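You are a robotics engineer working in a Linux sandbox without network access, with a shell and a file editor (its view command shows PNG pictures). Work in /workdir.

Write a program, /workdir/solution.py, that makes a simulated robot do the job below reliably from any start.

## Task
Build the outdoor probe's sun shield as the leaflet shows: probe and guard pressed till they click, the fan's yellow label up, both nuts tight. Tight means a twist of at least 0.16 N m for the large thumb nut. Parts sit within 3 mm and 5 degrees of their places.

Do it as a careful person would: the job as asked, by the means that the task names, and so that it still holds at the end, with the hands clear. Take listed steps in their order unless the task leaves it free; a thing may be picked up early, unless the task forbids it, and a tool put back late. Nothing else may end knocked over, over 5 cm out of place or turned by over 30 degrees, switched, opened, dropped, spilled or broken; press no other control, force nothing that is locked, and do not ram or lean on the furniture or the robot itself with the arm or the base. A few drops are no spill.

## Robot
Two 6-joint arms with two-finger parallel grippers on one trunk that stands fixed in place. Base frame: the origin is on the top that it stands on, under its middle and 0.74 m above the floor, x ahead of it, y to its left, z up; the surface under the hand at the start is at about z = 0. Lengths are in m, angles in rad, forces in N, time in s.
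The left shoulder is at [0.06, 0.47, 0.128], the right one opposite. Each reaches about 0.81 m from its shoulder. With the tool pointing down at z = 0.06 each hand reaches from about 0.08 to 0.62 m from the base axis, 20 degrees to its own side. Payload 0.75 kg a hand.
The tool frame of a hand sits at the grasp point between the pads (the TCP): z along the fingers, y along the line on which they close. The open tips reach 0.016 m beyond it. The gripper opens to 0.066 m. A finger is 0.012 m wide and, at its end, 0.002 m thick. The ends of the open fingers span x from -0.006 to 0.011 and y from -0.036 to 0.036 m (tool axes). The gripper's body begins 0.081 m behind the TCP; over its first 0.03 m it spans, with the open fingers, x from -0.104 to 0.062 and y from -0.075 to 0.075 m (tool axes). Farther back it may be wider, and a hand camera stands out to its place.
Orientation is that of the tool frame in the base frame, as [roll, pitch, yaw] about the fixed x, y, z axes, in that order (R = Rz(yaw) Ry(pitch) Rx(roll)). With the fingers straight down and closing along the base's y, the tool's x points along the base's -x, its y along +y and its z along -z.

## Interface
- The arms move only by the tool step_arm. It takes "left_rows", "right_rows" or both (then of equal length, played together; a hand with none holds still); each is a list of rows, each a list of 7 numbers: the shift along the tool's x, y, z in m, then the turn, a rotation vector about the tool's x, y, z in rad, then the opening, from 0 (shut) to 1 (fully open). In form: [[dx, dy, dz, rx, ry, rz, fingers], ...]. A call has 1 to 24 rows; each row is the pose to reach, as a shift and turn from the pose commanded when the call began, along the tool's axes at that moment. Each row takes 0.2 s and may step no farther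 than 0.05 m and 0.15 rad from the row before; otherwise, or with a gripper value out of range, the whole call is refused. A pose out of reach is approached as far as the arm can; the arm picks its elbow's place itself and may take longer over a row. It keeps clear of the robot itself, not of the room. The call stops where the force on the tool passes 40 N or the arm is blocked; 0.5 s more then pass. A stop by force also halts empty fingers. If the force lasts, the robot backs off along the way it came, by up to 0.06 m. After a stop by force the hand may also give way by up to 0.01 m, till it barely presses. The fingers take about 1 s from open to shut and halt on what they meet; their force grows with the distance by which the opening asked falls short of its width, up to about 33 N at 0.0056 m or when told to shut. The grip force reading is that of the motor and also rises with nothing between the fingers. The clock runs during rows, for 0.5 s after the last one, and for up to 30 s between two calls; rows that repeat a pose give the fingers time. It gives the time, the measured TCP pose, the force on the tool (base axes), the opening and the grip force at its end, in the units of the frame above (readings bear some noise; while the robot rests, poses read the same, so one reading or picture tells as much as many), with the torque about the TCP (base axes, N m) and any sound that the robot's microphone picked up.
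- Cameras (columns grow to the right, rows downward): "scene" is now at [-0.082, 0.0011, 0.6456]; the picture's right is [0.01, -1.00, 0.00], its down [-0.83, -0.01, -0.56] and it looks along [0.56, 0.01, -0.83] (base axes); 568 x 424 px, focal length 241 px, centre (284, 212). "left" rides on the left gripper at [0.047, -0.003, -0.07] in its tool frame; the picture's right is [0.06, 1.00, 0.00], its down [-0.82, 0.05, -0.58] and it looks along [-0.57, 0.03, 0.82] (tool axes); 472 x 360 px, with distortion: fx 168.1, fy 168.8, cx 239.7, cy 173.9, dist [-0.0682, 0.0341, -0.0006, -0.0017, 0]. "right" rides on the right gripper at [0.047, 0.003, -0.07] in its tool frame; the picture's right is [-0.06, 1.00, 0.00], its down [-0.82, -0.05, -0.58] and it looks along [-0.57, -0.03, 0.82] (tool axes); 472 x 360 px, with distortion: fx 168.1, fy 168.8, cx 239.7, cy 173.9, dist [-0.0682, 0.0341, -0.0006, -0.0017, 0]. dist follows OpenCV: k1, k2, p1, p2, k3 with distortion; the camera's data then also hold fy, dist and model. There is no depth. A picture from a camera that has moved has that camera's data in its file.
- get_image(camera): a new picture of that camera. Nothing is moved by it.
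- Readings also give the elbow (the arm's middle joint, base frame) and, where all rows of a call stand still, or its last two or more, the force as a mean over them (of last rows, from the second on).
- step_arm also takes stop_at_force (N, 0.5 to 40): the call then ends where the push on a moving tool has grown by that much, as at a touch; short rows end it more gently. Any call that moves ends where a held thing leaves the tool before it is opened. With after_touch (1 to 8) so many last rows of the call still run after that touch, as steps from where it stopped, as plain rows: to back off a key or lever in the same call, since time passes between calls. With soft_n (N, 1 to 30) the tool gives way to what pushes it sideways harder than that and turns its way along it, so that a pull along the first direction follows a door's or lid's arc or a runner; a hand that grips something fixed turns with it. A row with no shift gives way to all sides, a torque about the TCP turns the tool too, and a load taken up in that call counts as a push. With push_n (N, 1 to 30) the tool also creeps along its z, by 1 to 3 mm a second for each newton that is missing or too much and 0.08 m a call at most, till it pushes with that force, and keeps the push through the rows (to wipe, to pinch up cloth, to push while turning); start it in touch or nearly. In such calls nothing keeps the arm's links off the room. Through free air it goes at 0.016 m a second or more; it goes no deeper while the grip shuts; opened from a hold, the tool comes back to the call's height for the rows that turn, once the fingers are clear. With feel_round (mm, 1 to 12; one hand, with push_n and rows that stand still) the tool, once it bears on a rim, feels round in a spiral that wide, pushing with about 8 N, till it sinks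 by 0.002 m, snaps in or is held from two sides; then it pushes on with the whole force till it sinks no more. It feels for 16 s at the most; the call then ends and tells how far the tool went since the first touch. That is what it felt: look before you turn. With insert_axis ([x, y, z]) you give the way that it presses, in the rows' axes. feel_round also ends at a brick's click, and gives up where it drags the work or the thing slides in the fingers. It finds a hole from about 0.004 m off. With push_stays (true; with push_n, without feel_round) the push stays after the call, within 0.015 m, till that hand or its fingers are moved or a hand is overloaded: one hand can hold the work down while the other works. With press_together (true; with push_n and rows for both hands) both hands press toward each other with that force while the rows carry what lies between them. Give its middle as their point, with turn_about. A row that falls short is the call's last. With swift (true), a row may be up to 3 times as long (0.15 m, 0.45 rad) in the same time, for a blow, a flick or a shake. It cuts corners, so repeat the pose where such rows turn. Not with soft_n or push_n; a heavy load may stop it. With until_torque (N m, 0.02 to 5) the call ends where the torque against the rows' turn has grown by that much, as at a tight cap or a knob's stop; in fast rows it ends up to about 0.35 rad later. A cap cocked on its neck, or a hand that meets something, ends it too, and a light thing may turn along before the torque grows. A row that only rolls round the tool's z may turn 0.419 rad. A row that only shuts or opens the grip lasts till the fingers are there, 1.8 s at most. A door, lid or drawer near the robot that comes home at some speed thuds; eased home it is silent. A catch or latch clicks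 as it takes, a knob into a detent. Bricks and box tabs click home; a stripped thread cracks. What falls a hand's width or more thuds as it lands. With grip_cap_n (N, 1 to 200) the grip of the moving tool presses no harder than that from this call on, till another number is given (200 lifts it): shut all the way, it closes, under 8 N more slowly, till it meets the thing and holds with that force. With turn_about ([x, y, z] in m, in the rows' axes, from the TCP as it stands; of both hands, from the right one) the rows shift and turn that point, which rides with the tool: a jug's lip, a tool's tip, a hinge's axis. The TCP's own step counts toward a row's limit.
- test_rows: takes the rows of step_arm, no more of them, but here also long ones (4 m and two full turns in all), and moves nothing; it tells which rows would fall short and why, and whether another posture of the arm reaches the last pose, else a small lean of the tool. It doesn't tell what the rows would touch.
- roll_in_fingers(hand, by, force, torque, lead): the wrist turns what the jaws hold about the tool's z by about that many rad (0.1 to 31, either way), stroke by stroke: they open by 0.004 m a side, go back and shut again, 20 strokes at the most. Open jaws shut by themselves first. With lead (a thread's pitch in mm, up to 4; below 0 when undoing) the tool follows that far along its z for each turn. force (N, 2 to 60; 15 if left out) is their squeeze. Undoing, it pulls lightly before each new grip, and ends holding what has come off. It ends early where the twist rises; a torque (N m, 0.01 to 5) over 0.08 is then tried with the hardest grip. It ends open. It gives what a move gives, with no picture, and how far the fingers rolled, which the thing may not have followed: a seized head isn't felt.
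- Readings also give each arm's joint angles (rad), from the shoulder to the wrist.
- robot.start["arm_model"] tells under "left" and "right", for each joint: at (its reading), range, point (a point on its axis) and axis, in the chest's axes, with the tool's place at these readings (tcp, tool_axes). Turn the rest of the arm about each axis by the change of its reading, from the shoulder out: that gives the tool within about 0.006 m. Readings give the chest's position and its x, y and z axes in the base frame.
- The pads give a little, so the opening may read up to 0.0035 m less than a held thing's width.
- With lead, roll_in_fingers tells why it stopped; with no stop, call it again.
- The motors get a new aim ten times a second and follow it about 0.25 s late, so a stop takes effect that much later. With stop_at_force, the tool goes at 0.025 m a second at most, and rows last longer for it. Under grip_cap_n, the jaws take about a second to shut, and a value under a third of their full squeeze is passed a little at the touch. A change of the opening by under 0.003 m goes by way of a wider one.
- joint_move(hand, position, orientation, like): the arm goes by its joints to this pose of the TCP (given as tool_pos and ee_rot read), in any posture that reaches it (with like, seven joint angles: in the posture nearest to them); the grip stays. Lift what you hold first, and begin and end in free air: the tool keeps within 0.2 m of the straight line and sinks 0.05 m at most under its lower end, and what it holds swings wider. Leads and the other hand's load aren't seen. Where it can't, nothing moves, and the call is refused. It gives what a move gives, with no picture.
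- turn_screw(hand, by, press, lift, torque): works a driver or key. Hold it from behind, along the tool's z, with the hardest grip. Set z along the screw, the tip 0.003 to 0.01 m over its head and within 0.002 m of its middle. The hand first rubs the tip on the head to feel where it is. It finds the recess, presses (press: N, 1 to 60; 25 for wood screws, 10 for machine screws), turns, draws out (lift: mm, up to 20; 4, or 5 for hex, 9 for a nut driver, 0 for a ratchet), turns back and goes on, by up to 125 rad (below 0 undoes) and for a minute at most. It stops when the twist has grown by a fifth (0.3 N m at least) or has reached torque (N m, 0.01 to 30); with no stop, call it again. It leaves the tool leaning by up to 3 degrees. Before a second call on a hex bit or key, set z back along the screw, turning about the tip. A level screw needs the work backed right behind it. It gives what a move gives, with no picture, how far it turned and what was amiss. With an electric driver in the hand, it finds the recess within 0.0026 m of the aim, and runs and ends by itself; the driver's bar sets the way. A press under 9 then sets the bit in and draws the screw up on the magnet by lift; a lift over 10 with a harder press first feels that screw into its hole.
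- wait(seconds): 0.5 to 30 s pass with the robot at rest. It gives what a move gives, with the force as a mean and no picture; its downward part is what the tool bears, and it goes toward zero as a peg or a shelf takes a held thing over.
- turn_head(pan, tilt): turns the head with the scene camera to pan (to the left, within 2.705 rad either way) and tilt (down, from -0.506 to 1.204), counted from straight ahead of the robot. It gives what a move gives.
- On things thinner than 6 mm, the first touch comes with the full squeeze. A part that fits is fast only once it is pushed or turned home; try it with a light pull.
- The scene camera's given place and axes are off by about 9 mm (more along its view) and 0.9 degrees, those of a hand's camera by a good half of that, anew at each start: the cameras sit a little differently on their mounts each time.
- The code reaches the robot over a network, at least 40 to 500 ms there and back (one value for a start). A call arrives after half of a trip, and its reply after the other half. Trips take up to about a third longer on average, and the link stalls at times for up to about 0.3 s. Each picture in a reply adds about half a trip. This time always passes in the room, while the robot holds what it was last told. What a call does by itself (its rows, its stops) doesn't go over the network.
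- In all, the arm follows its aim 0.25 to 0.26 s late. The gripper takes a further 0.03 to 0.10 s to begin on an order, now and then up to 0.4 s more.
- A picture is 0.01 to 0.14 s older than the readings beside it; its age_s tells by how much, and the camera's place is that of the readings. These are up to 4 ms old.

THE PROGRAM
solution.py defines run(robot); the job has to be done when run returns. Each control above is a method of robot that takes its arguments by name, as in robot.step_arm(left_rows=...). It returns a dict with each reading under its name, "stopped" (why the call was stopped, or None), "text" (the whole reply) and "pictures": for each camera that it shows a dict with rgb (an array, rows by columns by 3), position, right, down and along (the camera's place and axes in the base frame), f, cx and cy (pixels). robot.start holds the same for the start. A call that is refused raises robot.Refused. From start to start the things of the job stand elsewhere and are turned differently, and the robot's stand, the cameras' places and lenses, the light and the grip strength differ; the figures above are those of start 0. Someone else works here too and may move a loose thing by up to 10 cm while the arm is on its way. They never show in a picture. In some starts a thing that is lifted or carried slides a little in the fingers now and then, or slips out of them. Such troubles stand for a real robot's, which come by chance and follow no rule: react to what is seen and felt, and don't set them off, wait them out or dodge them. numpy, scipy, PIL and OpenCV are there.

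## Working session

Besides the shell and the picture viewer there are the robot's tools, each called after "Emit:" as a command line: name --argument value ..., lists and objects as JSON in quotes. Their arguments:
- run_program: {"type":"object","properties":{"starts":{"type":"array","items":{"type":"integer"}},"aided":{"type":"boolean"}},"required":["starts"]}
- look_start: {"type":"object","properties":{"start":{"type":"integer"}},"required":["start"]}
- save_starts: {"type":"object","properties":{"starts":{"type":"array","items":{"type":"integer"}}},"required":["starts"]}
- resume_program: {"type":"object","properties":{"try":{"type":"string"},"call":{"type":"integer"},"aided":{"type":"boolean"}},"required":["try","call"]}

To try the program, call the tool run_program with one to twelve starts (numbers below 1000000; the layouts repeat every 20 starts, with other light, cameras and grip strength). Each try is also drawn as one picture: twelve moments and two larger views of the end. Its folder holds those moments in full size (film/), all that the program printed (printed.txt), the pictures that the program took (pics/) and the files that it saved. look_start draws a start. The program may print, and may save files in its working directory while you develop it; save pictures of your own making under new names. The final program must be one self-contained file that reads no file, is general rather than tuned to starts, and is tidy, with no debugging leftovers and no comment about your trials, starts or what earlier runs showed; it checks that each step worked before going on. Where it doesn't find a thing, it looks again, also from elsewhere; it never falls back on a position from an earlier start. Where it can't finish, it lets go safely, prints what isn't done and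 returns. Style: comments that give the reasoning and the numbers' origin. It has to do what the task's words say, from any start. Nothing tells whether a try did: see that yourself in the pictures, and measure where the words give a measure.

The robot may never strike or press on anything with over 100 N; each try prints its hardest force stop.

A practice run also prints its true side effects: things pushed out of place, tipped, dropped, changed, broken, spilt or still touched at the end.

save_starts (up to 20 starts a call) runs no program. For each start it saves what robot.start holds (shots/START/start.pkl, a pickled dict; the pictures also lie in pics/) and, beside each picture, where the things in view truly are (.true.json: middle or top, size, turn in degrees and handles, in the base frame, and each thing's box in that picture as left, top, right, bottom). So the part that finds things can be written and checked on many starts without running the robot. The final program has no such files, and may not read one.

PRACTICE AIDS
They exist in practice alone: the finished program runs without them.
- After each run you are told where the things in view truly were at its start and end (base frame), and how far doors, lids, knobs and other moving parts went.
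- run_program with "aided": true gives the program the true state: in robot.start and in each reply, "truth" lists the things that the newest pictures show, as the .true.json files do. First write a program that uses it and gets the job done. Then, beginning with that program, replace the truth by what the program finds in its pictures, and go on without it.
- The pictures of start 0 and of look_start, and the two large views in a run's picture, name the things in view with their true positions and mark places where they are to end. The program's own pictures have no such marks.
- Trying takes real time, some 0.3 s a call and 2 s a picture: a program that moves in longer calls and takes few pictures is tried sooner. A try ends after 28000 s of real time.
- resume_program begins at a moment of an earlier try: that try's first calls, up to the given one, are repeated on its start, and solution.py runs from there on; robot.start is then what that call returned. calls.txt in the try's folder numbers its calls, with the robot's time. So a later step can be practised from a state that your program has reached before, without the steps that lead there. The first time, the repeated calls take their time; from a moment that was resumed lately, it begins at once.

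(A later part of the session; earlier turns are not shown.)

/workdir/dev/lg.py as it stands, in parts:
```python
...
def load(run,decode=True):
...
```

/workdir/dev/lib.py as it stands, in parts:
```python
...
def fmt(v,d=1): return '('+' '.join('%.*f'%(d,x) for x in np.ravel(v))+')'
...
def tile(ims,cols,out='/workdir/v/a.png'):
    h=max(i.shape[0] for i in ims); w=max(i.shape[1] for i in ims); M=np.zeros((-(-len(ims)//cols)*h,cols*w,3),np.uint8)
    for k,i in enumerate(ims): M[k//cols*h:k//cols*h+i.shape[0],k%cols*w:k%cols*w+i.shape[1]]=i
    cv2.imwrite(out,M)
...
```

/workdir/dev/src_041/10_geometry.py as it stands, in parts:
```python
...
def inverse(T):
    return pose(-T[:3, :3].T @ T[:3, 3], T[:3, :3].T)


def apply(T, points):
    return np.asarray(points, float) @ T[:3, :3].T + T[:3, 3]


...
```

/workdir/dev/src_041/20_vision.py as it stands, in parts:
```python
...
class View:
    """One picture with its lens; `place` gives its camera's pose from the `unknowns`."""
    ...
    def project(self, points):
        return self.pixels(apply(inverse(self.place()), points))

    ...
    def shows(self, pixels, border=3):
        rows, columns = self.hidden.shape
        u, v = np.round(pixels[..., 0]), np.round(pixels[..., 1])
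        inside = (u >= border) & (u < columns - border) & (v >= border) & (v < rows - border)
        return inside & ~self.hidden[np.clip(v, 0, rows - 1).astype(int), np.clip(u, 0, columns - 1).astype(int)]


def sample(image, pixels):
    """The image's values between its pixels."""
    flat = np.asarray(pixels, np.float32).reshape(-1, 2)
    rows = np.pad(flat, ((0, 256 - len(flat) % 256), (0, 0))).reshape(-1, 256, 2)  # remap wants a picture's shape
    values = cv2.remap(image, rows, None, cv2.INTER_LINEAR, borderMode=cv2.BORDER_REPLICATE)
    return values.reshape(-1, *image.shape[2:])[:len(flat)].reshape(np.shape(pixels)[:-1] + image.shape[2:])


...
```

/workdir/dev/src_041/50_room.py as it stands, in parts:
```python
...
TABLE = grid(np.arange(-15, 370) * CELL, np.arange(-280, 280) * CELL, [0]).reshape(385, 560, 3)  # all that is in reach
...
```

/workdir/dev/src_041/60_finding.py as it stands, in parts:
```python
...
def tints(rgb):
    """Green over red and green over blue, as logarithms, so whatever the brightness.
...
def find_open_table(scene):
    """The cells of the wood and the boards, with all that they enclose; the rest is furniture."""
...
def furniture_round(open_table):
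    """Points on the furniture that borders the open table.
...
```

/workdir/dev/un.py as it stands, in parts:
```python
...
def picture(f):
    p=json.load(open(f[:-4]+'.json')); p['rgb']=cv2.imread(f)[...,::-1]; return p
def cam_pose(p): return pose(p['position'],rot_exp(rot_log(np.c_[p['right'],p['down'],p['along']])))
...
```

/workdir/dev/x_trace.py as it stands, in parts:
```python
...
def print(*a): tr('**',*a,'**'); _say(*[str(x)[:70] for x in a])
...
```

```bash
cd /workdir; cat dev/lib.py | head -40; grep -n "TABLE =\|CELL =" src/*; cat > /tmp/b.py <<'E'
exec(open('dev/un.py').read())
S={}
for r in sorted(glob.glob('runs/0[1-4]*')):
    fs=sorted(f for f in glob.glob(r+'/pics/*_scene.png') if not os.path.basename(f).startswith('000'))
    if not fs: continue
    p=picture(fs[0])
    if abs(p['along'][2]+np.sin(1.1))>0.03 or int(os.path.basename(fs[0])[:3])>3: continue
    S[r.split('start')[-1]]=p
pickle.dump(S,open('/tmp/S.pkl','wb')); print(len(S),list(S))
for k,p in S.items():
    P=cam_pose(p); v=View(p,lambda:P,[])
    plan=sample(v.rgb,v.project(TABLE)); g,y=tints(plan)
    mid=(TABLE[...,0]>0.1)&(TABLE[...,0]<0.5)&(abs(TABLE[...,1])<0.3)
    d=(y-g)[mid]
    F=furniture_round(find_open_table(v)); T=F[F[:,2]<0.001]
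    print(k,'g %.2f y %.2f'%(np.median(g[mid]),np.median(y[mid])),fmt(np.percentile(d,[25,35,50,75]),2),'open %.3f'%(find_open_table(v).mean()),'leaflet x %.0f'%(T[:,0].min()*1e3))
E
OMP_NUM_THREADS=1 python /tmp/b.py
```

```text
import sys,pickle,glob,os,time; sys.path.insert(0,'/workdir/dev'); import lg
for f in sorted(glob.glob('/workdir/src/*.py')): exec(compile(open(f).read(),f,'exec'))
np.set_printoptions(precision=1,suppress=True,linewidth=220,formatter={'float':lambda x:'%5.1f'%x})
def fmt(v,d=1): return '('+' '.join('%.*f'%(d,x) for x in np.ravel(v))+')'
def views(run):
    """hand views of a logged run, placed with the calibration noted in it"""
    L=lg.load(run)
    class R: start=L[0][2]
    A={s:Arm(R,s) for s in MOUNT}; V=[]; note={}; n=0
    for name,kw,o in L[1:]:
        if name=='note':
            if kw['tag']=='cal': A[kw['side']].errors.value=kw['errors'].copy(); A[kw['side']].mount.change.value=kw['mount'].copy()
            else: note=kw
            continue
        n+=1
        if 'left_tool_pos' in o:
            for a in A.values(): a.note(o)
        if name=='get_image' and kw['camera'] in A:
            a=A[kw['camera']]; v=a.view_of(o['pictures'][a.side]); v.arm=a; v.note=note; v.tag=note.get('tag'); v.truth=o.get('truth'); v.n=n; v.run=run; v.tool=a.pose; V.append(v); note={}
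    return V
def tile(ims,cols,out='/workdir/v/a.png'):
    h=max(i.shape[0] for i in ims); w=max(i.shape[1] for i in ims); M=np.zeros((-(-len(ims)//cols)*h,cols*w,3),np.uint8)
    for k,i in enumerate(ims): M[k//cols*h:k//cols*h+i.shape[0],k%cols*w:k%cols*w+i.shape[1]]=i
    cv2.imwrite(out,M)
def crop(v,c,half,s,pts=(),label='',gamma=.7,rot=True):
    hx,hy=(half,half) if np.isscalar(half) else half
    d=-1 if rot else 1; Mx=np.array([[d*s,0,s*hx-d*s*c[0]],[0,d*s,s*hy-d*s*c[1]]],float)
    im=cv2.warpAffine((255*(v.rgb[...,::-1]/255)**gamma).astype(np.uint8),Mx,(int(2*hx*s),int(2*hy*s)),flags=cv2.INTER_CUBIC)
    for P,col in zip(pts,[(0,0,255),(0,255,0),(255,0,0),(255,0,255)]*9):
        for p in np.reshape(P,(-1,2)):
            if np.all(abs(p)<5000): cv2.circle(im,tuple(np.round(Mx@np.r_[p,1]*8).astype(int).tolist()),8,col,-1,cv2.LINE_AA,3)
    cv2.putText(im,label,(2,11),0,.4,(0,0,255),1); return im
exec(open('/workdir/dev/x_util.py').read())
def load_ck(pat):
    class U(pickle.Unpickler):
        def persistent_load(s,p): return None if p in 'RV' else KIND[p[1:]] if p[0]=='K' else globals()[p[1:]]
    b=U(open(sorted(glob.glob('/workdir/runs/'+pat))[-1],'rb')).load()[0]
    for a in b.arms: a.__dict__.setdefault('barred',[])
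    return b
src/50_room.py:100:CELL = 2 * MM
src/50_room.py:101:TABLE = grid(np.arange(-15, 370) * CELL, np.arange(-280, 280) * CELL, [0]).reshape(385, 560, 3)  # all that is in reach
0 []
```

```bash
cd /workdir; grep -n "def travel" -B75 -A32 src/*.py | cut -d- -f3- | cut -c1-125; grep -n "class View" -A32 src/*.py | cut -d- -f3-
```

```text
                         + pegs + [part.hull() for part in self.loose if part is not but])

    @staticmethod
    def gaps(points, poses, opening, load=None):
        """The least gaps on these poses: at the fingers with their load, and at the hand's body."""
        near = np.vstack([apply(inverse(T), points[length(points - apply(T, -0.06 * UP)) < 0.18]) for T in poses])
        at_fingers = gap_to(near, finger_boxes(opening))
        at_body = min(gap_to(near, BODY_BOXES), min(apply(T, BODY_CORNERS)[:, 2].min() for T in poses) - BOARD_FLOOR)
        if load is not None:
            kind, hold = load
            near = apply(inverse(hold), near)
            at_fingers = min(at_fingers, gap_to(np.c_[length(near[:, :2]), near[:, 2]],
                                                np.array([[(-1, 0), (kind.radius, kind.height)]])))
        return np.array([at_fingers, at_body])

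    @staticmethod
    def forearm_clear(arm, points, T):
        return length(points[points[:, 2] > 0.08, None] - arm.forearm(T)).min() > 0.05

    def in_sight(self, eye, point):
        """Whether the line of sight keeps out of the furniture, whose points lie up to 16 mm apart."""
        return KDTree(self.furniture).query(np.linspace(eye, point, 30)[:-4])[0].min() > 8 * MM

    def ease(self, arm, points, poses, opening, margin=8 * MM):
        """How well a straight way down suits an arm (more is better), or None if it cannot go it.

        The hand's body has to keep the margin: it sways by some millimetres on the way up.
        """
        # Within 3 cm of its full stretch the arm does not follow small steps.
        if not (arm.reaches(poses[0], 0.03) and arm.reaches(poses[-1], 0.02)):
            return None
        if any(np.all(np.less(apart(poses[-1], T), (0.03, 20 * DEG))) for T in arm.barred):
            return None
        above = [shifted(poses[-1], UP * rise) for rise in np.arange(0.02, 0.13, 0.02)]
        gaps = self.gaps(points, poses + above, opening)
        if gaps[0] < 0 or gaps[1] < margin or not self.forearm_clear(arm, points, poses[0]):
            return None
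        return (np.minimum(gaps, (6 * MM, 20 * MM)) @ (2, 1) + 0.3 * min(arm.spare_reach(poses[-1]), 0.045)
                - 1.5 * MM * abs(arm.joints_for(poses[0])[5]))

    def way_to(self, arm, goal, leaving, arriving):
        """Up, across and down to the goal, crossing at the lowest height that keeps 2 cm from everything; or None.

        The way always ends sinking by more than the joints' slack, so the hand is ready to sink on.
        """
        def through(poses, step):
            return [T for a, b in zip(poses, poses[1:]) for T in arm.line(a, b, step)]

        def gap_along(poses):
            opening = arm.opening if arm.load else max(arm.opening, arm.fingers)
            return self.gaps(points, poses[:1] + through(poses, 0.015), opening,
                             arm.load and (arm.load.kind, arm.hold)).min()

        def climb(low, height, slant):
            """The first 3 cm go straight up, off a peg or a rod."""
            rest = max(height - apply(low, PINCH)[2] - 0.03, 0)
            bend = arm.raised(low, height - rest)
            return [low, bend, arm.raised(shifted(bend, slant * rest), height)]

        points, ways = self.obstacles(), []
        hanging = Part(arm.load.kind, arm.hold).hull() if arm.load else PINCH[None]
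        lowest = apply(goal, PINCH)[2] + 0.02
        for height in sorted({max(lowest, height) for height in (0.07, 0.11, 0.15, 0.19, 0.22)}):
            up, down = climb(arm.goal, height, leaving), climb(goal, height, arriving)
            # Both ends were chosen with a free way up, give or take 3 mm; but it may bend where the reach ends.
            if all(gap_along(end) > -3 * MM or not slant.any() and gap_along(end[:1]) < MM
                   for end, slant in ((up, leaving), (down, arriving))):
                across = arm.sweep(up[-1], down[-1])
                gap = min([gap_along(up[-1:] + across)] + [apply(T, hanging)[:, 2].min() - BOARD_RIM for T in across])
                ways.append((gap, through(up, 0.025) + across + through(down[::-1], 0.02)))
                if gap >= 0.02:
                    break
        gap, way = max(ways, key=lambda way: way[0], default=(0, None))
        return way if gap >= 6 * MM else None

src/50_room.py:236:    def travel(self, arm, goal):
        if arm.adrift:
            arm.anchor()
        way = next(filter(None, (self.way_to(arm, goal, *slants) for slants in SLANTS)), None)
        if way is None:
            arm.barred.append(goal)
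            arm.slide(arm.raised(arm.goal, min(apply(arm.goal, PINCH)[2] + 0.03, 0.2)), 5 * MM)  # back the way it came
            raise Setback("there is no free way for the hand")
        arm.trim = np.zeros(3)
        if not arm.play(way[:-1] + [between(way[-2], goal, 0.7), goal]):
            if arm.reply["stopped"]:
                self.disturbed = True
            else:  # the robot would not let it go there
                arm.barred.append(goal)
            raise Setback("the arm was stopped on its way")
        arm.trim = -arm.miss(goal)
src/20_vision.py:28:class View:
    """One picture with its lens; `place` gives its camera's pose from the `unknowns`."""

    def __init__(self, picture, place, unknowns):
        self.rgb = np.asarray(picture["rgb"], np.float32)
        self.focal = np.array([picture["f"], picture.get("fy", picture["f"])])
        # The given centre counts from the picture's corner, indices from a pixel's middle.
        self.centre = np.array([picture["cx"], picture["cy"]]) - 0.5
        self.distortion = np.array(picture.get("dist", np.zeros(5)), float)
        self.place, self.unknowns = place, unknowns
        self.hidden = np.zeros(self.rgb.shape[:2], bool)
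        self.earlier = None  # a view from about the same place, to tell what has changed

    def pixels(self, seen):
        """Pixels of points given in the camera's axes."""
        flat = seen[..., :2] / np.maximum(seen[..., 2:], 2 * MM)
        x, y = np.clip(flat[..., 0], -4, 4), np.clip(flat[..., 1], -4, 4)
        k1, k2, p1, p2 = self.distortion[:4]
        r2 = x * x + y * y
        gain = 1 + k1 * r2 + k2 * r2 * r2
        bent = np.stack([x * gain + 2 * p1 * x * y + p2 * (r2 + 2 * x * x),
                         y * gain + p1 * (r2 + 2 * y * y) + 2 * p2 * x * y], -1)
        return bent * self.focal + self.centre

    def project(self, points):
        return self.pixels(apply(inverse(self.place()), points))

    def hide(self, seen):
        """Leave out what lies behind a convex thing with these points (camera's axes)."""
        corners = np.clip(self.pixels(seen[seen[:, 2] > 8 * MM]), -2000, 2000).round().astype(np.int32)
        if len(corners):
            covered = cv2.fillConvexPoly(np.zeros(self.hidden.shape, np.uint8), cv2.convexHull(corners), 1)
            self.hidden |= cv2.dilate(covered, np.ones((3, 3))) > 0
```

```bash
cd /workdir; ls runs/041_start315/pics | head -12; cat runs/041_start315/pics/*_scene.json | head -c 900; ls -d runs/*/pics | wc -l
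```

```text
000_left.json
000_left.png
000_right.json
000_right.png
000_scene.json
000_scene.png
008_scene.json
008_scene.png
010_right.json
010_right.png
013_right.json
013_right.png
{"position": [-0.0929, 0.0132, 0.6363], "right": [0.1939, -0.981, 0.0], "down": [-0.8772, -0.1734, -0.4477], "along": [0.4392, 0.0868, -0.8942], "f": 236.3, "cx": 284.0, "cy": 212.0, "age_s": 0.033}{"position": [-0.091, -0.0, 0.6368], "right": [-0.0003, -1.0, 0.0], "down": [-0.8907, 0.0003, -0.4546], "along": [0.4546, -0.0001, -0.8907], "f": 236.3, "cx": 284.0, "cy": 212.0, "age_s": 0.028}{"position": [-0.091, -0.0, 0.6368], "right": [-0.0003, -1.0, 0.0], "down": [-0.8907, 0.0003, -0.4546], "along": [0.4546, -0.0001, -0.8907], "f": 236.3, "cx": 284.0, "cy": 212.0, "age_s": 0.037}{"position": [-0.091, -0.0, 0.6368], "right": [-0.0003, -1.0, 0.0], "down": [-0.8907, 0.0003, -0.4546], "along": [0.4546, -0.0001, -0.8907], "f": 236.3, "cx": 284.0, "cy": 212.0, "age_s": 0.055}{"position": [-0.091, -0.0, 0.6368], "right": [-0.0003, -1.0, 0.0], "down": [-0.8907, 0.0003, -0.4546], "along": [0.4546128
```

```bash
cd /workdir; sed -i 's/\[:3\])>3: continue/[:3])>14: continue/' /tmp/b.py; OMP_NUM_THREADS=1 python /tmp/b.py
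```

```text
105 ['101', '102', '103', '112', '117', '113', '120', '123', '124', '125', '126', '127', '128', '135', '140', '141', '142', '144', '145', '146', '149', '150', '151', '152', '153', '154', '156', '158', '161', '162', '157', '159', '160', '163', '164', '165', '166', '180', '181', '182', '183', '184', '185', '186', '187', '195', '197', '188', '189', '190', '191', '192', '193', '194', '196', '198', '199', '208', '209', '210', '211', '212', '213', '214', '215', '216', '218', '219', '220', '221', '222', '223', '224', '225', '226', '227', '228', '200', '205', '206', '217', '237', '248', '268', '288', '201', '202', '203', '204', '207', '229', '230', '232', '233', '234', '308', '309', '310', '311', '312', '313', '314', '315', '316', '317']
101 g 0.01 y 0.27 (-0.22 -0.09 0.22 0.48) open 0.668 leaflet x 528
102 g -0.08 y 0.29 (-0.12 0.03 0.37 0.56) open 0.678 leaflet x 544
103 g -0.07 y 0.29 (-0.10 0.02 0.36 0.53) open 0.682 leaflet x 518
112 g -0.15 y 0.30 (-0.16 -0.00 0.44 0.52) open 0.683 leaflet x 544
117 g -0.08 y 0.26 (-0.20 -0.05 0.33 0.49) open 0.678 leaflet x 546
113 g -0.10 y 0.27 (-0.10 0.00 0.36 0.51) open 0.709 leaflet x 546
120 g -0.04 y 0.28 (-0.08 0.03 0.16 0.62) open 0.672 leaflet x 512
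123 g -0.18 y 0.31 (-0.02 0.06 0.50 0.57) open 0.712 leaflet x 556
124 g -0.20 y 0.32 (-0.10 0.05 0.51 0.59) open 0.667 leaflet x 402
125 g -0.18 y 0.28 (-0.14 0.01 0.45 0.52) open 0.667 leaflet x 402
126 g -0.18 y 0.32 (-0.08 0.08 0.51 0.60) open 0.690 leaflet x 550
127 g -0.12 y 0.30 (-0.14 -0.01 0.41 0.54) open 0.647 leaflet x 516
128 g -0.11 y 0.31 (-0.13 -0.00 0.41 0.58) open 0.692 leaflet x 558
135 g -0.15 y 0.29 (-0.16 0.01 0.44 0.52) open 0.665 leaflet x 532
140 g -0.05 y 0.24 (-0.18 -0.05 0.24 0.50) open 0.679 leaflet x 546
141 g -0.13 y 0.29 (-0.15 0.01 0.42 0.54) open 0.692 leaflet x 552
142 g -0.14 y 0.28 (-0.14 0.02 0.42 0.53) open 0.702 leaflet x 562
144 g -0.16 y 0.31 (-0.14 0.03 0.47 0.54) open 0.696 leaflet x 558
145 g -0.16 y 0.32 (-0.09 0.01 0.48 0.57) open 0.658 leaflet x 402
146 g -0.18 y 0.30 (-0.13 0.02 0.48 0.56) open 0.690 leaflet x 564
149 g -0.15 y 0.29 (-0.12 0.04 0.44 0.56) open 0.671 leaflet x 528
150 g -0.22 y 0.34 (-0.05 0.11 0.56 0.65) open 0.690 leaflet x 544
151 g -0.15 y 0.27 (-0.17 -0.00 0.43 0.52) open 0.667 leaflet x 536
152 g -0.17 y 0.31 (-0.15 0.01 0.47 0.55) open 0.673 leaflet x 526
153 g -0.16 y 0.28 (-0.06 0.03 0.45 0.54) open 0.700 leaflet x 554
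154 g -0.13 y 0.30 (-0.13 0.01 0.43 0.56) open 0.664 leaflet x 524
156 g -0.19 y 0.31 (-0.07 0.05 0.50 0.59) open 0.701 leaflet x 560
158 g -0.14 y 0.30 (-0.12 0.03 0.44 0.55) open 0.688 leaflet x 536
161 g -0.08 y 0.27 (-0.20 -0.05 0.35 0.48) open 0.672 leaflet x 542
162 g -0.07 y 0.27 (-0.18 -0.04 0.34 0.50) open 0.672 leaflet x 544
157 g -0.13 y 0.28 (-0.16 -0.00 0.40 0.51) open 0.698 leaflet x 578
159 g -0.08 y 0.27 (-0.15 0.00 0.34 0.55) open 0.700 leaflet x 560
160 g -0.12 y 0.32 (-0.03 0.09 0.42 0.66) open 0.670 leaflet x 516
163 g -0.09 y 0.30 (-0.07 0.04 0.38 0.54) open 0.662 leaflet x 512
164 g -0.18 y 0.32 (-0.09 0.04 0.50 0.59) open 0.694 leaflet x 544
165 g -0.19 y 0.32 (-0.08 0.08 0.51 0.59) open 0.696 leaflet x 550
166 g -0.13 y 0.29 (-0.14 0.01 0.42 0.53) open 0.691 leaflet x 546
180 g -0.03 y 0.26 (-0.12 -0.01 0.13 0.57) open 0.669 leaflet x 522
181 g -0.13 y 0.30 (-0.18 -0.01 0.43 0.50) open 0.686 leaflet x 566
182 g -0.04 y 0.27 (-0.12 0.02 0.20 0.57) open 0.697 leaflet x 550
183 g -0.05 y 0.29 (-0.09 0.03 0.33 0.54) open 0.700 leaflet x 524
184 g -0.18 y 0.31 (-0.09 0.07 0.49 0.57) open 0.687 leaflet x 546
185 g -0.18 y 0.31 (-0.11 0.06 0.49 0.56) open 0.680 leaflet x 546
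186 g -0.11 y 0.33 (-0.03 0.10 0.42 0.65) open 0.686 leaflet x 520
187 g -0.10 y 0.32 (-0.11 0.04 0.41 0.56) open 0.670 leaflet x 526
195 g -0.18 y 0.31 (-0.12 0.05 0.49 0.56) open 0.673 leaflet x 546
197 g -0.07 y 0.30 (-0.13 0.01 0.35 0.55) open 0.652 leaflet x 518
188 g -0.00 y 0.22 (-0.21 -0.10 0.08 0.49) open 0.670 leaflet x 530
189 g -0.09 y 0.27 (-0.19 -0.05 0.34 0.51) open 0.669 leaflet x 522
190 g -0.16 y 0.29 (-0.13 0.03 0.45 0.52) open 0.683 leaflet x 546
191 g -0.11 y 0.26 (-0.21 -0.06 0.36 0.48) open 0.670 leaflet x 534
192 g -0.16 y 0.30 (-0.13 0.02 0.45 0.54) open 0.652 leaflet x 512
193 g -0.16 y 0.33 (-0.05 0.07 0.49 0.57) open 0.706 leaflet x 558
194 g -0.20 y 0.32 (-0.08 0.06 0.52 0.60) open 0.696 leaflet x 552
196 g -0.11 y 0.27 (-0.16 -0.02 0.38 0.51) open 0.663 leaflet x 532
198 g -0.16 y 0.31 (-0.10 0.05 0.47 0.55) open 0.649 leaflet x 512
199 g -0.03 y 0.27 (-0.14 -0.01 0.20 0.57) open 0.675 leaflet x 540
208 g 0.00 y 0.22 (-0.23 -0.11 0.11 0.48) open 0.685 leaflet x 538
209 g -0.21 y 0.32 (-0.09 0.07 0.52 0.61) open 0.691 leaflet x 548
210 g -0.18 y 0.33 (-0.11 0.06 0.51 0.58) open 0.681 leaflet x 554
211 g -0.14 y 0.28 (-0.18 -0.01 0.41 0.51) open 0.691 leaflet x 558
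212 g -0.19 y 0.33 (-0.09 0.06 0.52 0.59) open 0.682 leaflet x 548
213 g -0.13 y 0.30 (-0.06 0.06 0.43 0.57) open 0.681 leaflet x 536
214 g -0.14 y 0.27 (-0.21 -0.06 0.40 0.49) open 0.683 leaflet x 544
215 g -0.20 y 0.36 (-0.08 0.11 0.56 0.61) open 0.674 leaflet x 430
216 g -0.16 y 0.32 (-0.09 0.06 0.48 0.57) open 0.686 leaflet x 552
218 g -0.15 y 0.28 (-0.19 -0.00 0.43 0.50) open 0.687 leaflet x 554
219 g -0.05 y 0.29 (-0.10 0.04 0.26 0.59) open 0.684 leaflet x 544
220 g -0.05 y 0.25 (-0.13 -0.01 0.22 0.55) open 0.703 leaflet x 556
221 g -0.14 y 0.32 (-0.11 0.02 0.45 0.58) open 0.655 leaflet x 522
222 g -0.08 y 0.31 (-0.09 0.05 0.38 0.58) open 0.659 leaflet x 524
223 g -0.13 y 0.27 (-0.13 0.00 0.40 0.51) open 0.691 leaflet x 530
224 g -0.15 y 0.31 (-0.14 0.01 0.46 0.54) open 0.685 leaflet x 548
225 g -0.14 y 0.29 (-0.18 -0.02 0.42 0.51) open 0.680 leaflet x 534
226 g -0.18 y 0.32 (-0.09 0.07 0.50 0.60) open 0.693 leaflet x 544
227 g -0.03 y 0.28 (-0.16 -0.03 0.30 0.52) open 0.663 leaflet x 520
228 g -0.02 y 0.24 (-0.20 -0.08 0.19 0.51) open 0.680 leaflet x 540
200 g -0.06 y 0.28 (-0.13 -0.01 0.30 0.55) open 0.709 leaflet x 572
205 g -0.17 y 0.31 (-0.12 0.05 0.48 0.55) open 0.683 leaflet x 536
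206 g -0.15 y 0.35 (0.01 0.08 0.51 0.68) open 0.733 leaflet x 526
217 g -0.10 y 0.28 (-0.08 0.03 0.34 0.61) open 0.680 leaflet x 534
237 g -0.05 y 0.27 (-0.12 0.00 0.26 0.57) open 0.687 leaflet x 540
248 g -0.05 y 0.27 (-0.15 -0.03 0.26 0.56) open 0.672 leaflet x 530
268 g 0.03 y 0.22 (-0.26 -0.15 0.03 0.45) open 0.684 leaflet x 534
288 g -0.01 y 0.26 (-0.13 -0.02 0.11 0.57) open 0.683 leaflet x 526
201 g -0.17 y 0.31 (-0.12 0.05 0.48 0.56) open 0.676 leaflet x 550
202 g -0.03 y 0.27 (-0.20 -0.06 0.30 0.49) open 0.696 leaflet x 568
203 g -0.07 y 0.26 (-0.16 -0.01 0.32 0.49) open 0.692 leaflet x 526
204 g -0.16 y 0.31 (-0.10 0.01 0.47 0.58) open 0.649 leaflet x 508
207 g -0.07 y 0.27 (-0.15 -0.03 0.33 0.54) open 0.679 leaflet x 532
229 g -0.10 y 0.28 (-0.19 -0.05 0.37 0.50) open 0.676 leaflet x 526
230 g -0.14 y 0.29 (-0.16 -0.00 0.42 0.51) open 0.675 leaflet x 538
232 g -0.16 y 0.31 (-0.11 0.01 0.47 0.56) open 0.699 leaflet x 538
233 g -0.07 y 0.25 (-0.18 -0.02 0.32 0.47) open 0.681 leaflet x 538
234 g -0.16 y 0.32 (-0.07 0.07 0.47 0.61) open 0.682 leaflet x 534
308 g -0.01 y 0.27 (-0.16 -0.04 0.23 0.54) open 0.684 leaflet x 546
309 g -0.14 y 0.28 (-0.13 0.02 0.42 0.55) open 0.645 leaflet x 506
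310 g -0.18 y 0.32 (-0.10 0.06 0.49 0.57) open 0.663 leaflet x 538
311 g -0.16 y 0.32 (-0.14 0.03 0.48 0.56) open 0.671 leaflet x 538
312 g -0.15 y 0.28 (-0.17 -0.01 0.43 0.52) open 0.684 leaflet x 542
313 g -0.13 y 0.26 (-0.14 -0.00 0.40 0.49) open 0.706 leaflet x 558
314 g -0.09 y 0.30 (-0.13 0.02 0.40 0.54) open 0.659 leaflet x 518
315 g -0.00 y 0.24 (-0.37 -0.22 0.24 0.32) open 0.502 leaflet x 402
316 g -0.17 y 0.33 (-0.09 0.02 0.49 0.59) open 0.646 leaflet x 516
317 g -0.00 y 0.23 (-0.18 -0.07 0.06 0.51) open 0.676 leaflet x 530
```

```bash
cd /workdir; cat > /tmp/c.py <<'E'
exec(open('dev/un.py').read())
S=pickle.load(open('/tmp/S.pkl','rb')); ims=[]
for k in sys.argv[1:]:
    p=S[k]; P=cam_pose(p); v=View(p,lambda:P,[])
    plan=sample(v.rgb,v.project(TABLE)); g,y=tints(plan)
    o=find_open_table(v); im=plan[...,::-1].astype(np.uint8).copy(); im[o^ndimage.binary_erosion(o)]=(0,0,255)
    d=cv2.applyColorMap(np.clip((y-g+0.3)*255,0,255).astype(np.uint8),cv2.COLORMAP_JET)
    im=im[::-1,::-1].copy(); cv2.putText(im,k,(2,14),0,.5,(255,0,0),1); ims+=[im,d[::-1,::-1]]
tile(ims,4)
E
OMP_NUM_THREADS=1 python /tmp/c.py 124 145 215 312 315 206
```

```text
(no output)
```

View /workdir/v/a.png

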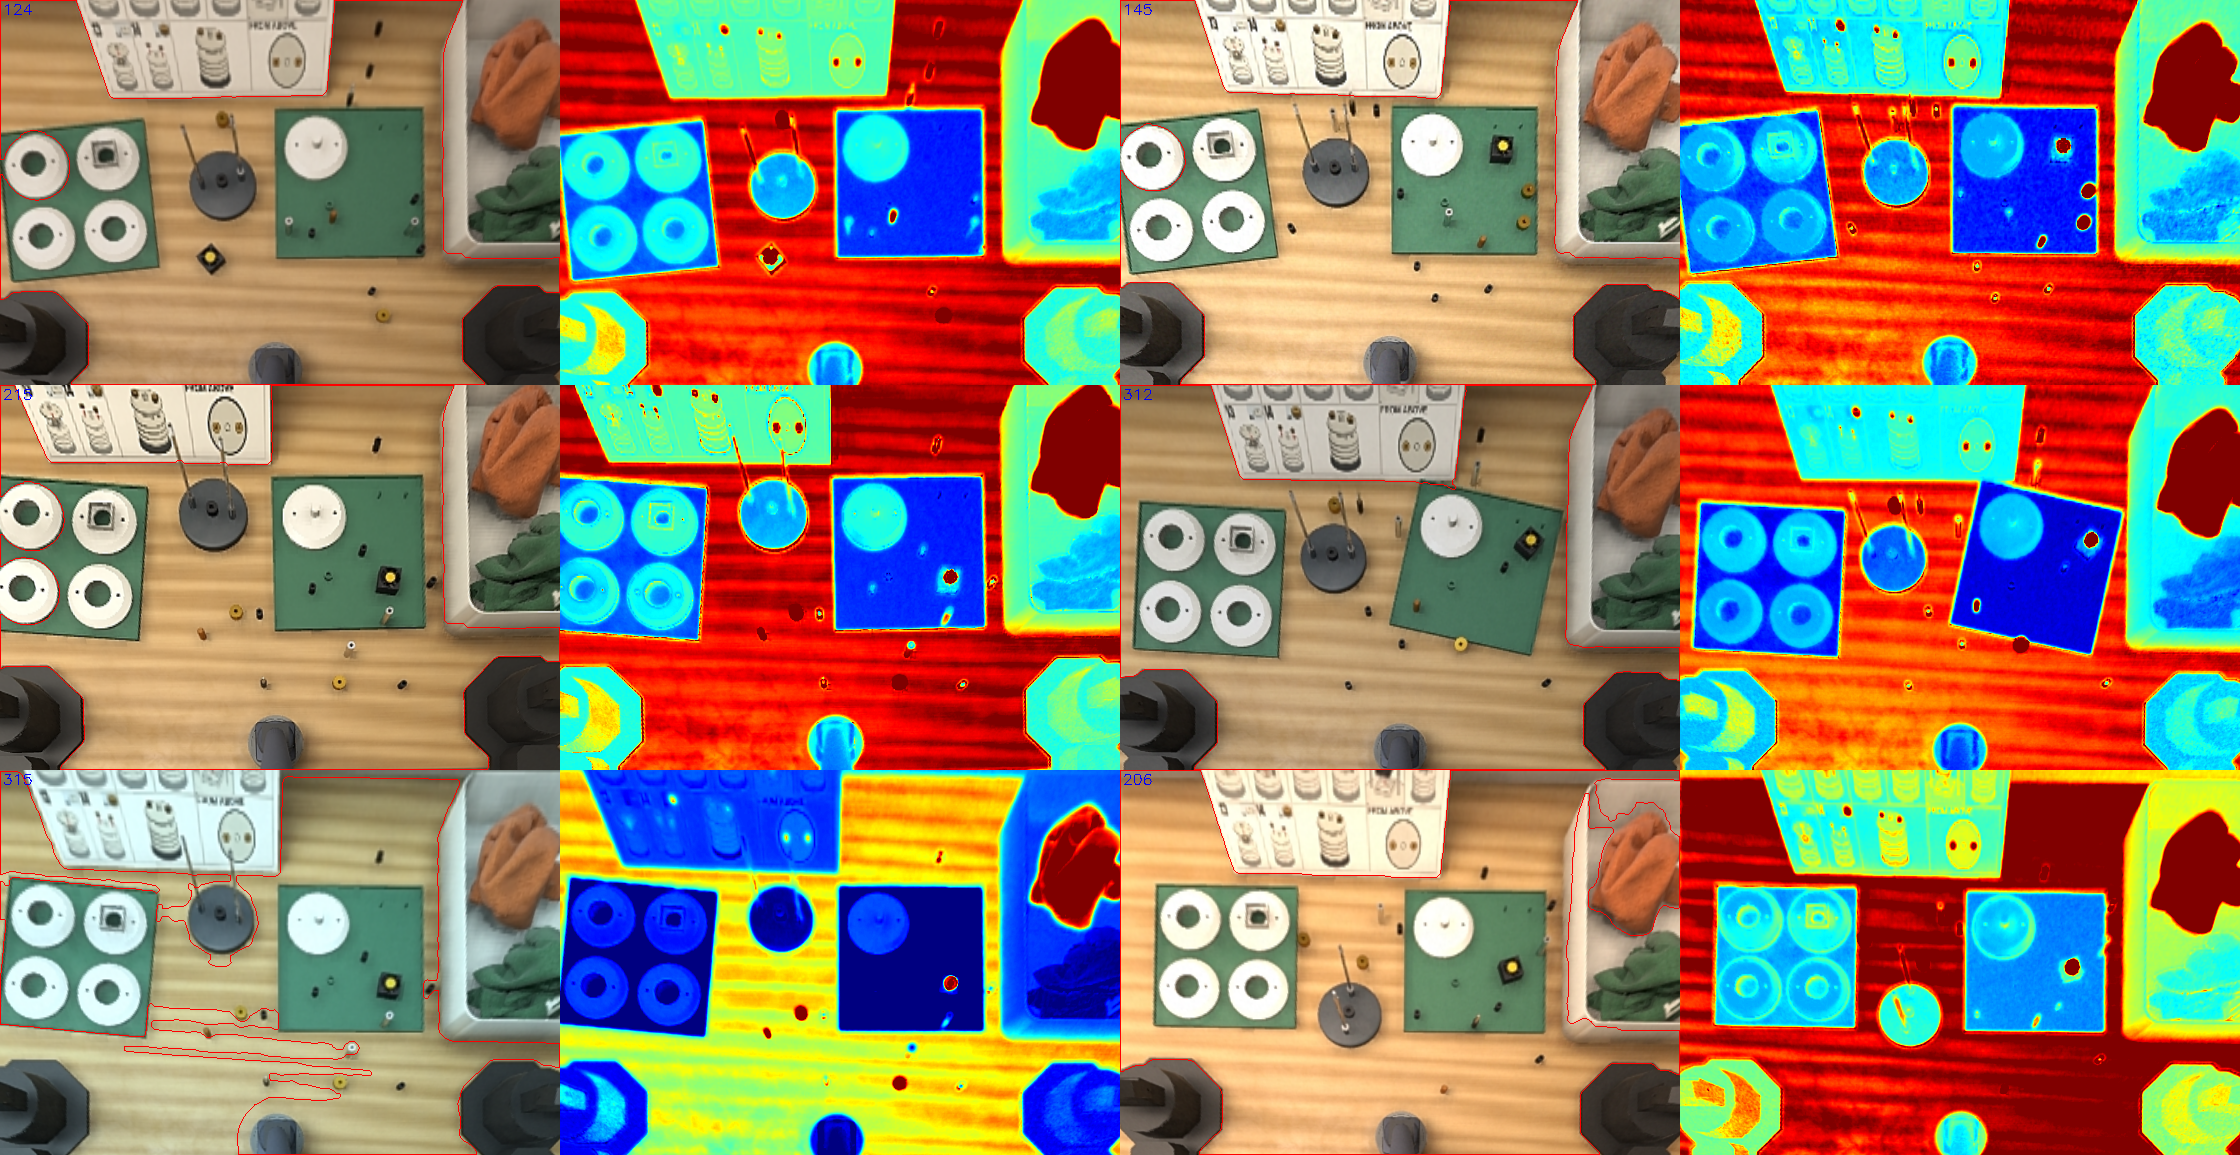

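```bash
cd /workdir; sed -n 98,160p src/50_room.py; grep -n "def look\b" -A12 src/*.py; grep -n "def view_of" -A16 src/*.py; grep -n "is_silvery\|is_golden\|is_dark\|is_black\|tints(" src/*.py | cut -c1-150; grep -n "look_from_head" src/*.py
cat > /tmp/d.py <<'E'
exec(open('dev/un.py').read())
near=TABLE[(TABLE[...,0]>0.08)&(TABLE[...,0]<0.18)&(abs(TABLE[...,1])<0.3)][::7]
for r in sorted(glob.glob('runs/04*')+glob.glob('runs/038*')):
    o={}
    for c,n in (('scene',1),('right',10),('left',12)):
        fs=sorted((f for f in glob.glob(r+'/pics/*_%s.png'%c) if not os.path.basename(f).startswith('000')),key=lambda f:int(os.path.basename(f).split('_')[0]))[:n]
        t=[]
        for f in fs[-5:]:
            p=picture(f); P=cam_pose(p); v=View(p,lambda:P,[]); s=apply(inverse(P),near); px=v.project(near); ok=v.shows(px)&(s[:,2]>0.04)
            if ok.any(): t.append(sample(v.rgb,px[ok]))
        if t: o[c]=np.median(tints(np.vstack(t)),1)
    print(r[-3:],*[c+fmt(x,2) for c,x in o.items()])
E
OMP_NUM_THREADS=1 python /tmp/d.py
```

```text
CELL = 2 * MM
TABLE = grid(np.arange(-15, 370) * CELL, np.arange(-280, 280) * CELL, [0]).reshape(385, 560, 3)  # all that is in reach
BODY_CORNERS = np.vstack([grid(*box.T) for box in BODY_BOXES])
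TRUNK = np.vstack([hoop(np.interp(height, (0.05, 0.13), (0.056, 0.03)), height)
                   for height in np.arange(0.005, 0.4, 0.015)])  # as far out as test_rows keeps the hands from it
RIM = np.vstack([grid(span(BOARD_HALF, 3 * MM), [BOARD_HALF, BOARD_HALF - 4 * MM], [BOARD_RIM]) @ rot_z(k * np.pi / 2)
                 for k in range(4)])
# A hand leaves and arrives straight up and down; where that gives no way, it does one of the two aslant.
SLANTS = [np.zeros((2, 3))] + [np.outer(ends, rot_z(k * np.pi / 3) @ (0.7, 0, 0))
                               for ends in ((0, 1), (1, 0)) for k in range(6)]


class Room:
    def __init__(self):
        self.stack, self.boards = Stack(), []
        self.loose, self.lost = [], []  # the parts still to go on; a lost one has its last known pose
        self.clutter = []  # spots where something else stands out, such as a board's own pegs and cups
        self.ruled_out = []  # spots where a part seemed to be and was not
        self.furniture = np.zeros((0, 3))
        self.changes = np.zeros(TABLE.shape[:2])  # for each cell, how new it looked at the last look round
        self.disturbed = False  # whether things may no longer be where they were seen

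    def lose(self, part):
        self.loose = [other for other in self.loose if other is not part]
        self.lost.append(part)
        self.disturbed = True

    def times_ruled_out(self, part):
        return sum(length(spot - part.middle) < 0.012 for spot in self.ruled_out)

    def odds(self, part):
        """What speaks for a part being just so, in the measure of its likeness.

        What has fallen or was moved makes its place look new; what is not new stands upright.
        """
        others = self.loose + [Part(other.kind, self.stack.pose @ other.pose) for other in self.stack.fitted]
        taken = any(length(other.middle - part.middle) < 9 * MM and (other.kind in PLATES) == (part.kind in PLATES)
                    for other in others)
        return (0.5 * min(under(self.changes, part), 0.6) - 0.02 * part.tipped - 0.03 * (tilt_of(part.pose) > 45 * DEG)
                - 0.25 * self.times_ruled_out(part) - taken)

    def inside_rim(self, points):
        """How far points lie inside the edge of a board; below 0 on the wood."""
        depths = [BOARD_HALF - abs(apply(inverse(board), points)[..., :2]).max(-1) for board in self.boards]
        return np.max(depths, 0, initial=-1)

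    def ground(self, points):
        """How high the wood, a board or a loose plate lies below these points."""
        heights = BOARD_FLOOR * (self.inside_rim(points) > 0)
        for part in self.loose:
            if part.kind in PLATES:
                heights = np.maximum(heights, (part.position[2] + PLATE_TOP) * (part.gap_to(points) < -5 * MM))
        return heights

    def on_ground(self, point):
        return upright(*point[:2], self.ground(point))

    def obstacles(self, but=None):
        pegs = [hoop(7 * MM, 15 * MM, spot[:2]) for spot in self.clutter
                if self.inside_rim(spot) > 0.015 and all(part.gap_to(spot) > 0 for part in self.loose)]
        return np.vstack([TRUNK, self.furniture, self.stack.hull()] + [apply(board, RIM) for board in self.boards]
src/40_arm.py:258:    def look(self):
src/40_arm.py-259-        """A picture from the hand's camera, placed by the present reading."""
src/40_arm.py-260-        return self.view_of(self.robot.get_image(camera=self.side)["pictures"][self.side])
src/40_arm.py-261-
src/40_arm.py-262-    def view_of(self, picture):
src/40_arm.py-263-        joints, rounding = self.joints, Unknown([0.15 * MM] * 3 + [0.001] * 3)
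src/40_arm.py-264-        view = View(picture, lambda: self.pose_at(joints) @ twist(rounding.value) @ self.mount.pose,
src/40_arm.py-265-                    [self.errors, self.mount.change, rounding])
src/40_arm.py-266-        view.opening = self.opening
src/40_arm.py-267-        self.hide_fingers(view)
src/40_arm.py-268-        return view
src/40_arm.py-269-
src/40_arm.py-270-    def hide_fingers(self, view):
src/40_arm.py:262:    def view_of(self, picture):
src/40_arm.py-263-        joints, rounding = self.joints, Unknown([0.15 * MM] * 3 + [0.001] * 3)
src/40_arm.py-264-        view = View(picture, lambda: self.pose_at(joints) @ twist(rounding.value) @ self.mount.pose,
src/40_arm.py-265-                    [self.errors, self.mount.change, rounding])
src/40_arm.py-266-        view.opening = self.opening
src/40_arm.py-267-        self.hide_fingers(view)
src/40_arm.py-268-        return view
src/40_arm.py-269-
src/40_arm.py-270-    def hide_fingers(self, view):
src/40_arm.py-271-        view.hidden[:] = False
src/40_arm.py-272-        for box in finger_boxes(view.opening):
src/40_arm.py-273-            view.hide(apply(inverse(self.mount.pose), grid(*np.linspace(*box, 4).T)))
src/40_arm.py-274-
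src/40_arm.py-275-    def measure_mount(self, views):
src/40_arm.py-276-        """The fingers, seen at two openings, show how the camera sits on the hand."""
src/40_arm.py-277-        self.of_fingers = [Sighting(view, lambda eye, view=view: fingers_shape(view.opening),
src/40_arm.py-278-                                    lambda: inverse(self.mount.pose), [self.mount.change], masked=False)
src/60_finding.py:11:def tints(rgb):
src/60_finding.py:21:def is_black(rgb):
src/60_finding.py:25:def is_dark(rgb):
src/60_finding.py:29:def is_golden(rgb):
src/60_finding.py:30:    return tints(rgb)[1] > 0.55
src/60_finding.py:33:def is_silvery(rgb):
src/60_finding.py:34:    return (rgb[..., 2] > 90) & (abs(rgb[..., 0] - rgb[..., 2]) < 0.25 * rgb[..., 1]) & (tints(rgb)[0] < 0.15)
src/60_finding.py:38:LABEL = (is_golden, hoop(4 * MM, 20 * MM))
src/60_finding.py:39:COLOURS = {SHORT: [(is_dark, hoop(4 * MM, 10 * MM))], PROBE: [(is_dark, hoop(3.5 * MM, 14 * MM))],
src/60_finding.py:40:           GUARD: [(is_golden, hoop(3 * MM, 14 * MM))], NUT: [(is_golden, hoop(8 * MM, 12 * MM))],
src/60_finding.py:41:           FAN: [(is_black, hoop(19 * MM, 10 * MM)), LABEL], LONG: [(is_silvery, hoop(4.8 * MM, 38 * MM))],
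src/60_finding.py:42:           **{kind: [(is_silvery, hoop(48 * MM, 13 * MM))] for kind in PLATES}}
src/60_finding.py:93:    green = tints(sample(scene.rgb, scene.project(TABLE + UP * BOARD_FLOOR)))[0] > 0.15
src/60_finding.py:105:    green, yellow = tints(plan)
src/60_finding.py:106:    plain = ((green > 0.15) | (yellow - green > 0.3)) & ~is_black(plan) | (length(TABLE) < 0.085)  # the trunk is known
src/65_survey.py:38:    def look_from_head(self):
src/65_survey.py:51:        scene, views = self.look_from_head(), []
219 scene(-0.21 0.36) right(-0.17 0.29) left(-0.27 0.42)
220 scene(-0.21 0.34) right(-0.17 0.30) left(-0.23 0.41)
221 scene(-0.21 0.35) right(-0.19 0.32) left(-0.21 0.39)
222 scene(-0.22 0.35) right(-0.15 0.30) left(-0.22 0.38)
223 scene(-0.19 0.32) right(-0.19 0.32) left(-0.22 0.41)
224 scene(-0.19 0.34) right(-0.15 0.30) left(-0.19 0.37)
225 scene(-0.17 0.32) right(-0.13 0.28) left(-0.22 0.39)
226 scene(-0.22 0.37) right(-0.22 0.37) left(-0.23 0.43)
227 scene(-0.18 0.33) right(-0.15 0.31) left(-0.23 0.41)
228 scene(-0.18 0.30) right(-0.18 0.27) left(-0.22 0.39)
201 scene(-0.20 0.34) right(-0.25 0.35) left(-0.20 0.38)
202 scene(-0.15 0.33) right(-0.18 0.31) left(-0.21 0.40)
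203 scene(-0.17 0.31) right(-0.20 0.33) left(-0.20 0.39)
204 scene(-0.22 0.34) right(-0.07 0.26) left(-0.19 0.38)
205 scene(-0.19 0.35) right(-0.21 0.33) left(-0.19 0.36)
207 scene(-0.20 0.32) right(-0.16 0.30) left(-0.20 0.38)
229 scene(-0.16 0.32) right(-0.19 0.32) left(-0.18 0.37)
230 scene(-0.18 0.32) right(-0.18 0.33) left(-0.20 0.38)
232 scene(-0.20 0.34) right(-0.17 0.30) left(-0.20 0.37)
233 scene(-0.16 0.30) right(-0.17 0.31) left(-0.20 0.39)
234 scene(-0.24 0.36) right(-0.17 0.32) left(-0.22 0.39)
248 scene(-0.21 0.33) right(-0.19 0.30) left(-0.21 0.38)
308 scene(-0.18 0.34) right(-0.18 0.29) left(-0.23 0.39)
309 scene(-0.22 0.31) right(-0.30 0.38) left(-0.26 0.38)
310 scene(-0.20 0.35) right(-0.18 0.31) left(-0.17 0.37)
311 scene(-0.19 0.35) right(-0.16 0.31) left(-0.22 0.37)
312 scene(-0.19 0.31) right(-0.18 0.32) left(-0.21 0.38)
313 scene(-0.17 0.30) right(-0.20 0.34) left(-0.19 0.38)
314 scene(-0.19 0.34) right(-0.11 0.26) left(-0.16 0.35)
315 scene(-0.03 0.26) right(-0.17 0.33) left(-0.21 0.40)
316 scene(-0.21 0.36) right(-0.17 0.35) left(-0.22 0.40)
317 scene(-0.17 0.32) right(-0.19 0.32) left(-0.21 0.37)
```

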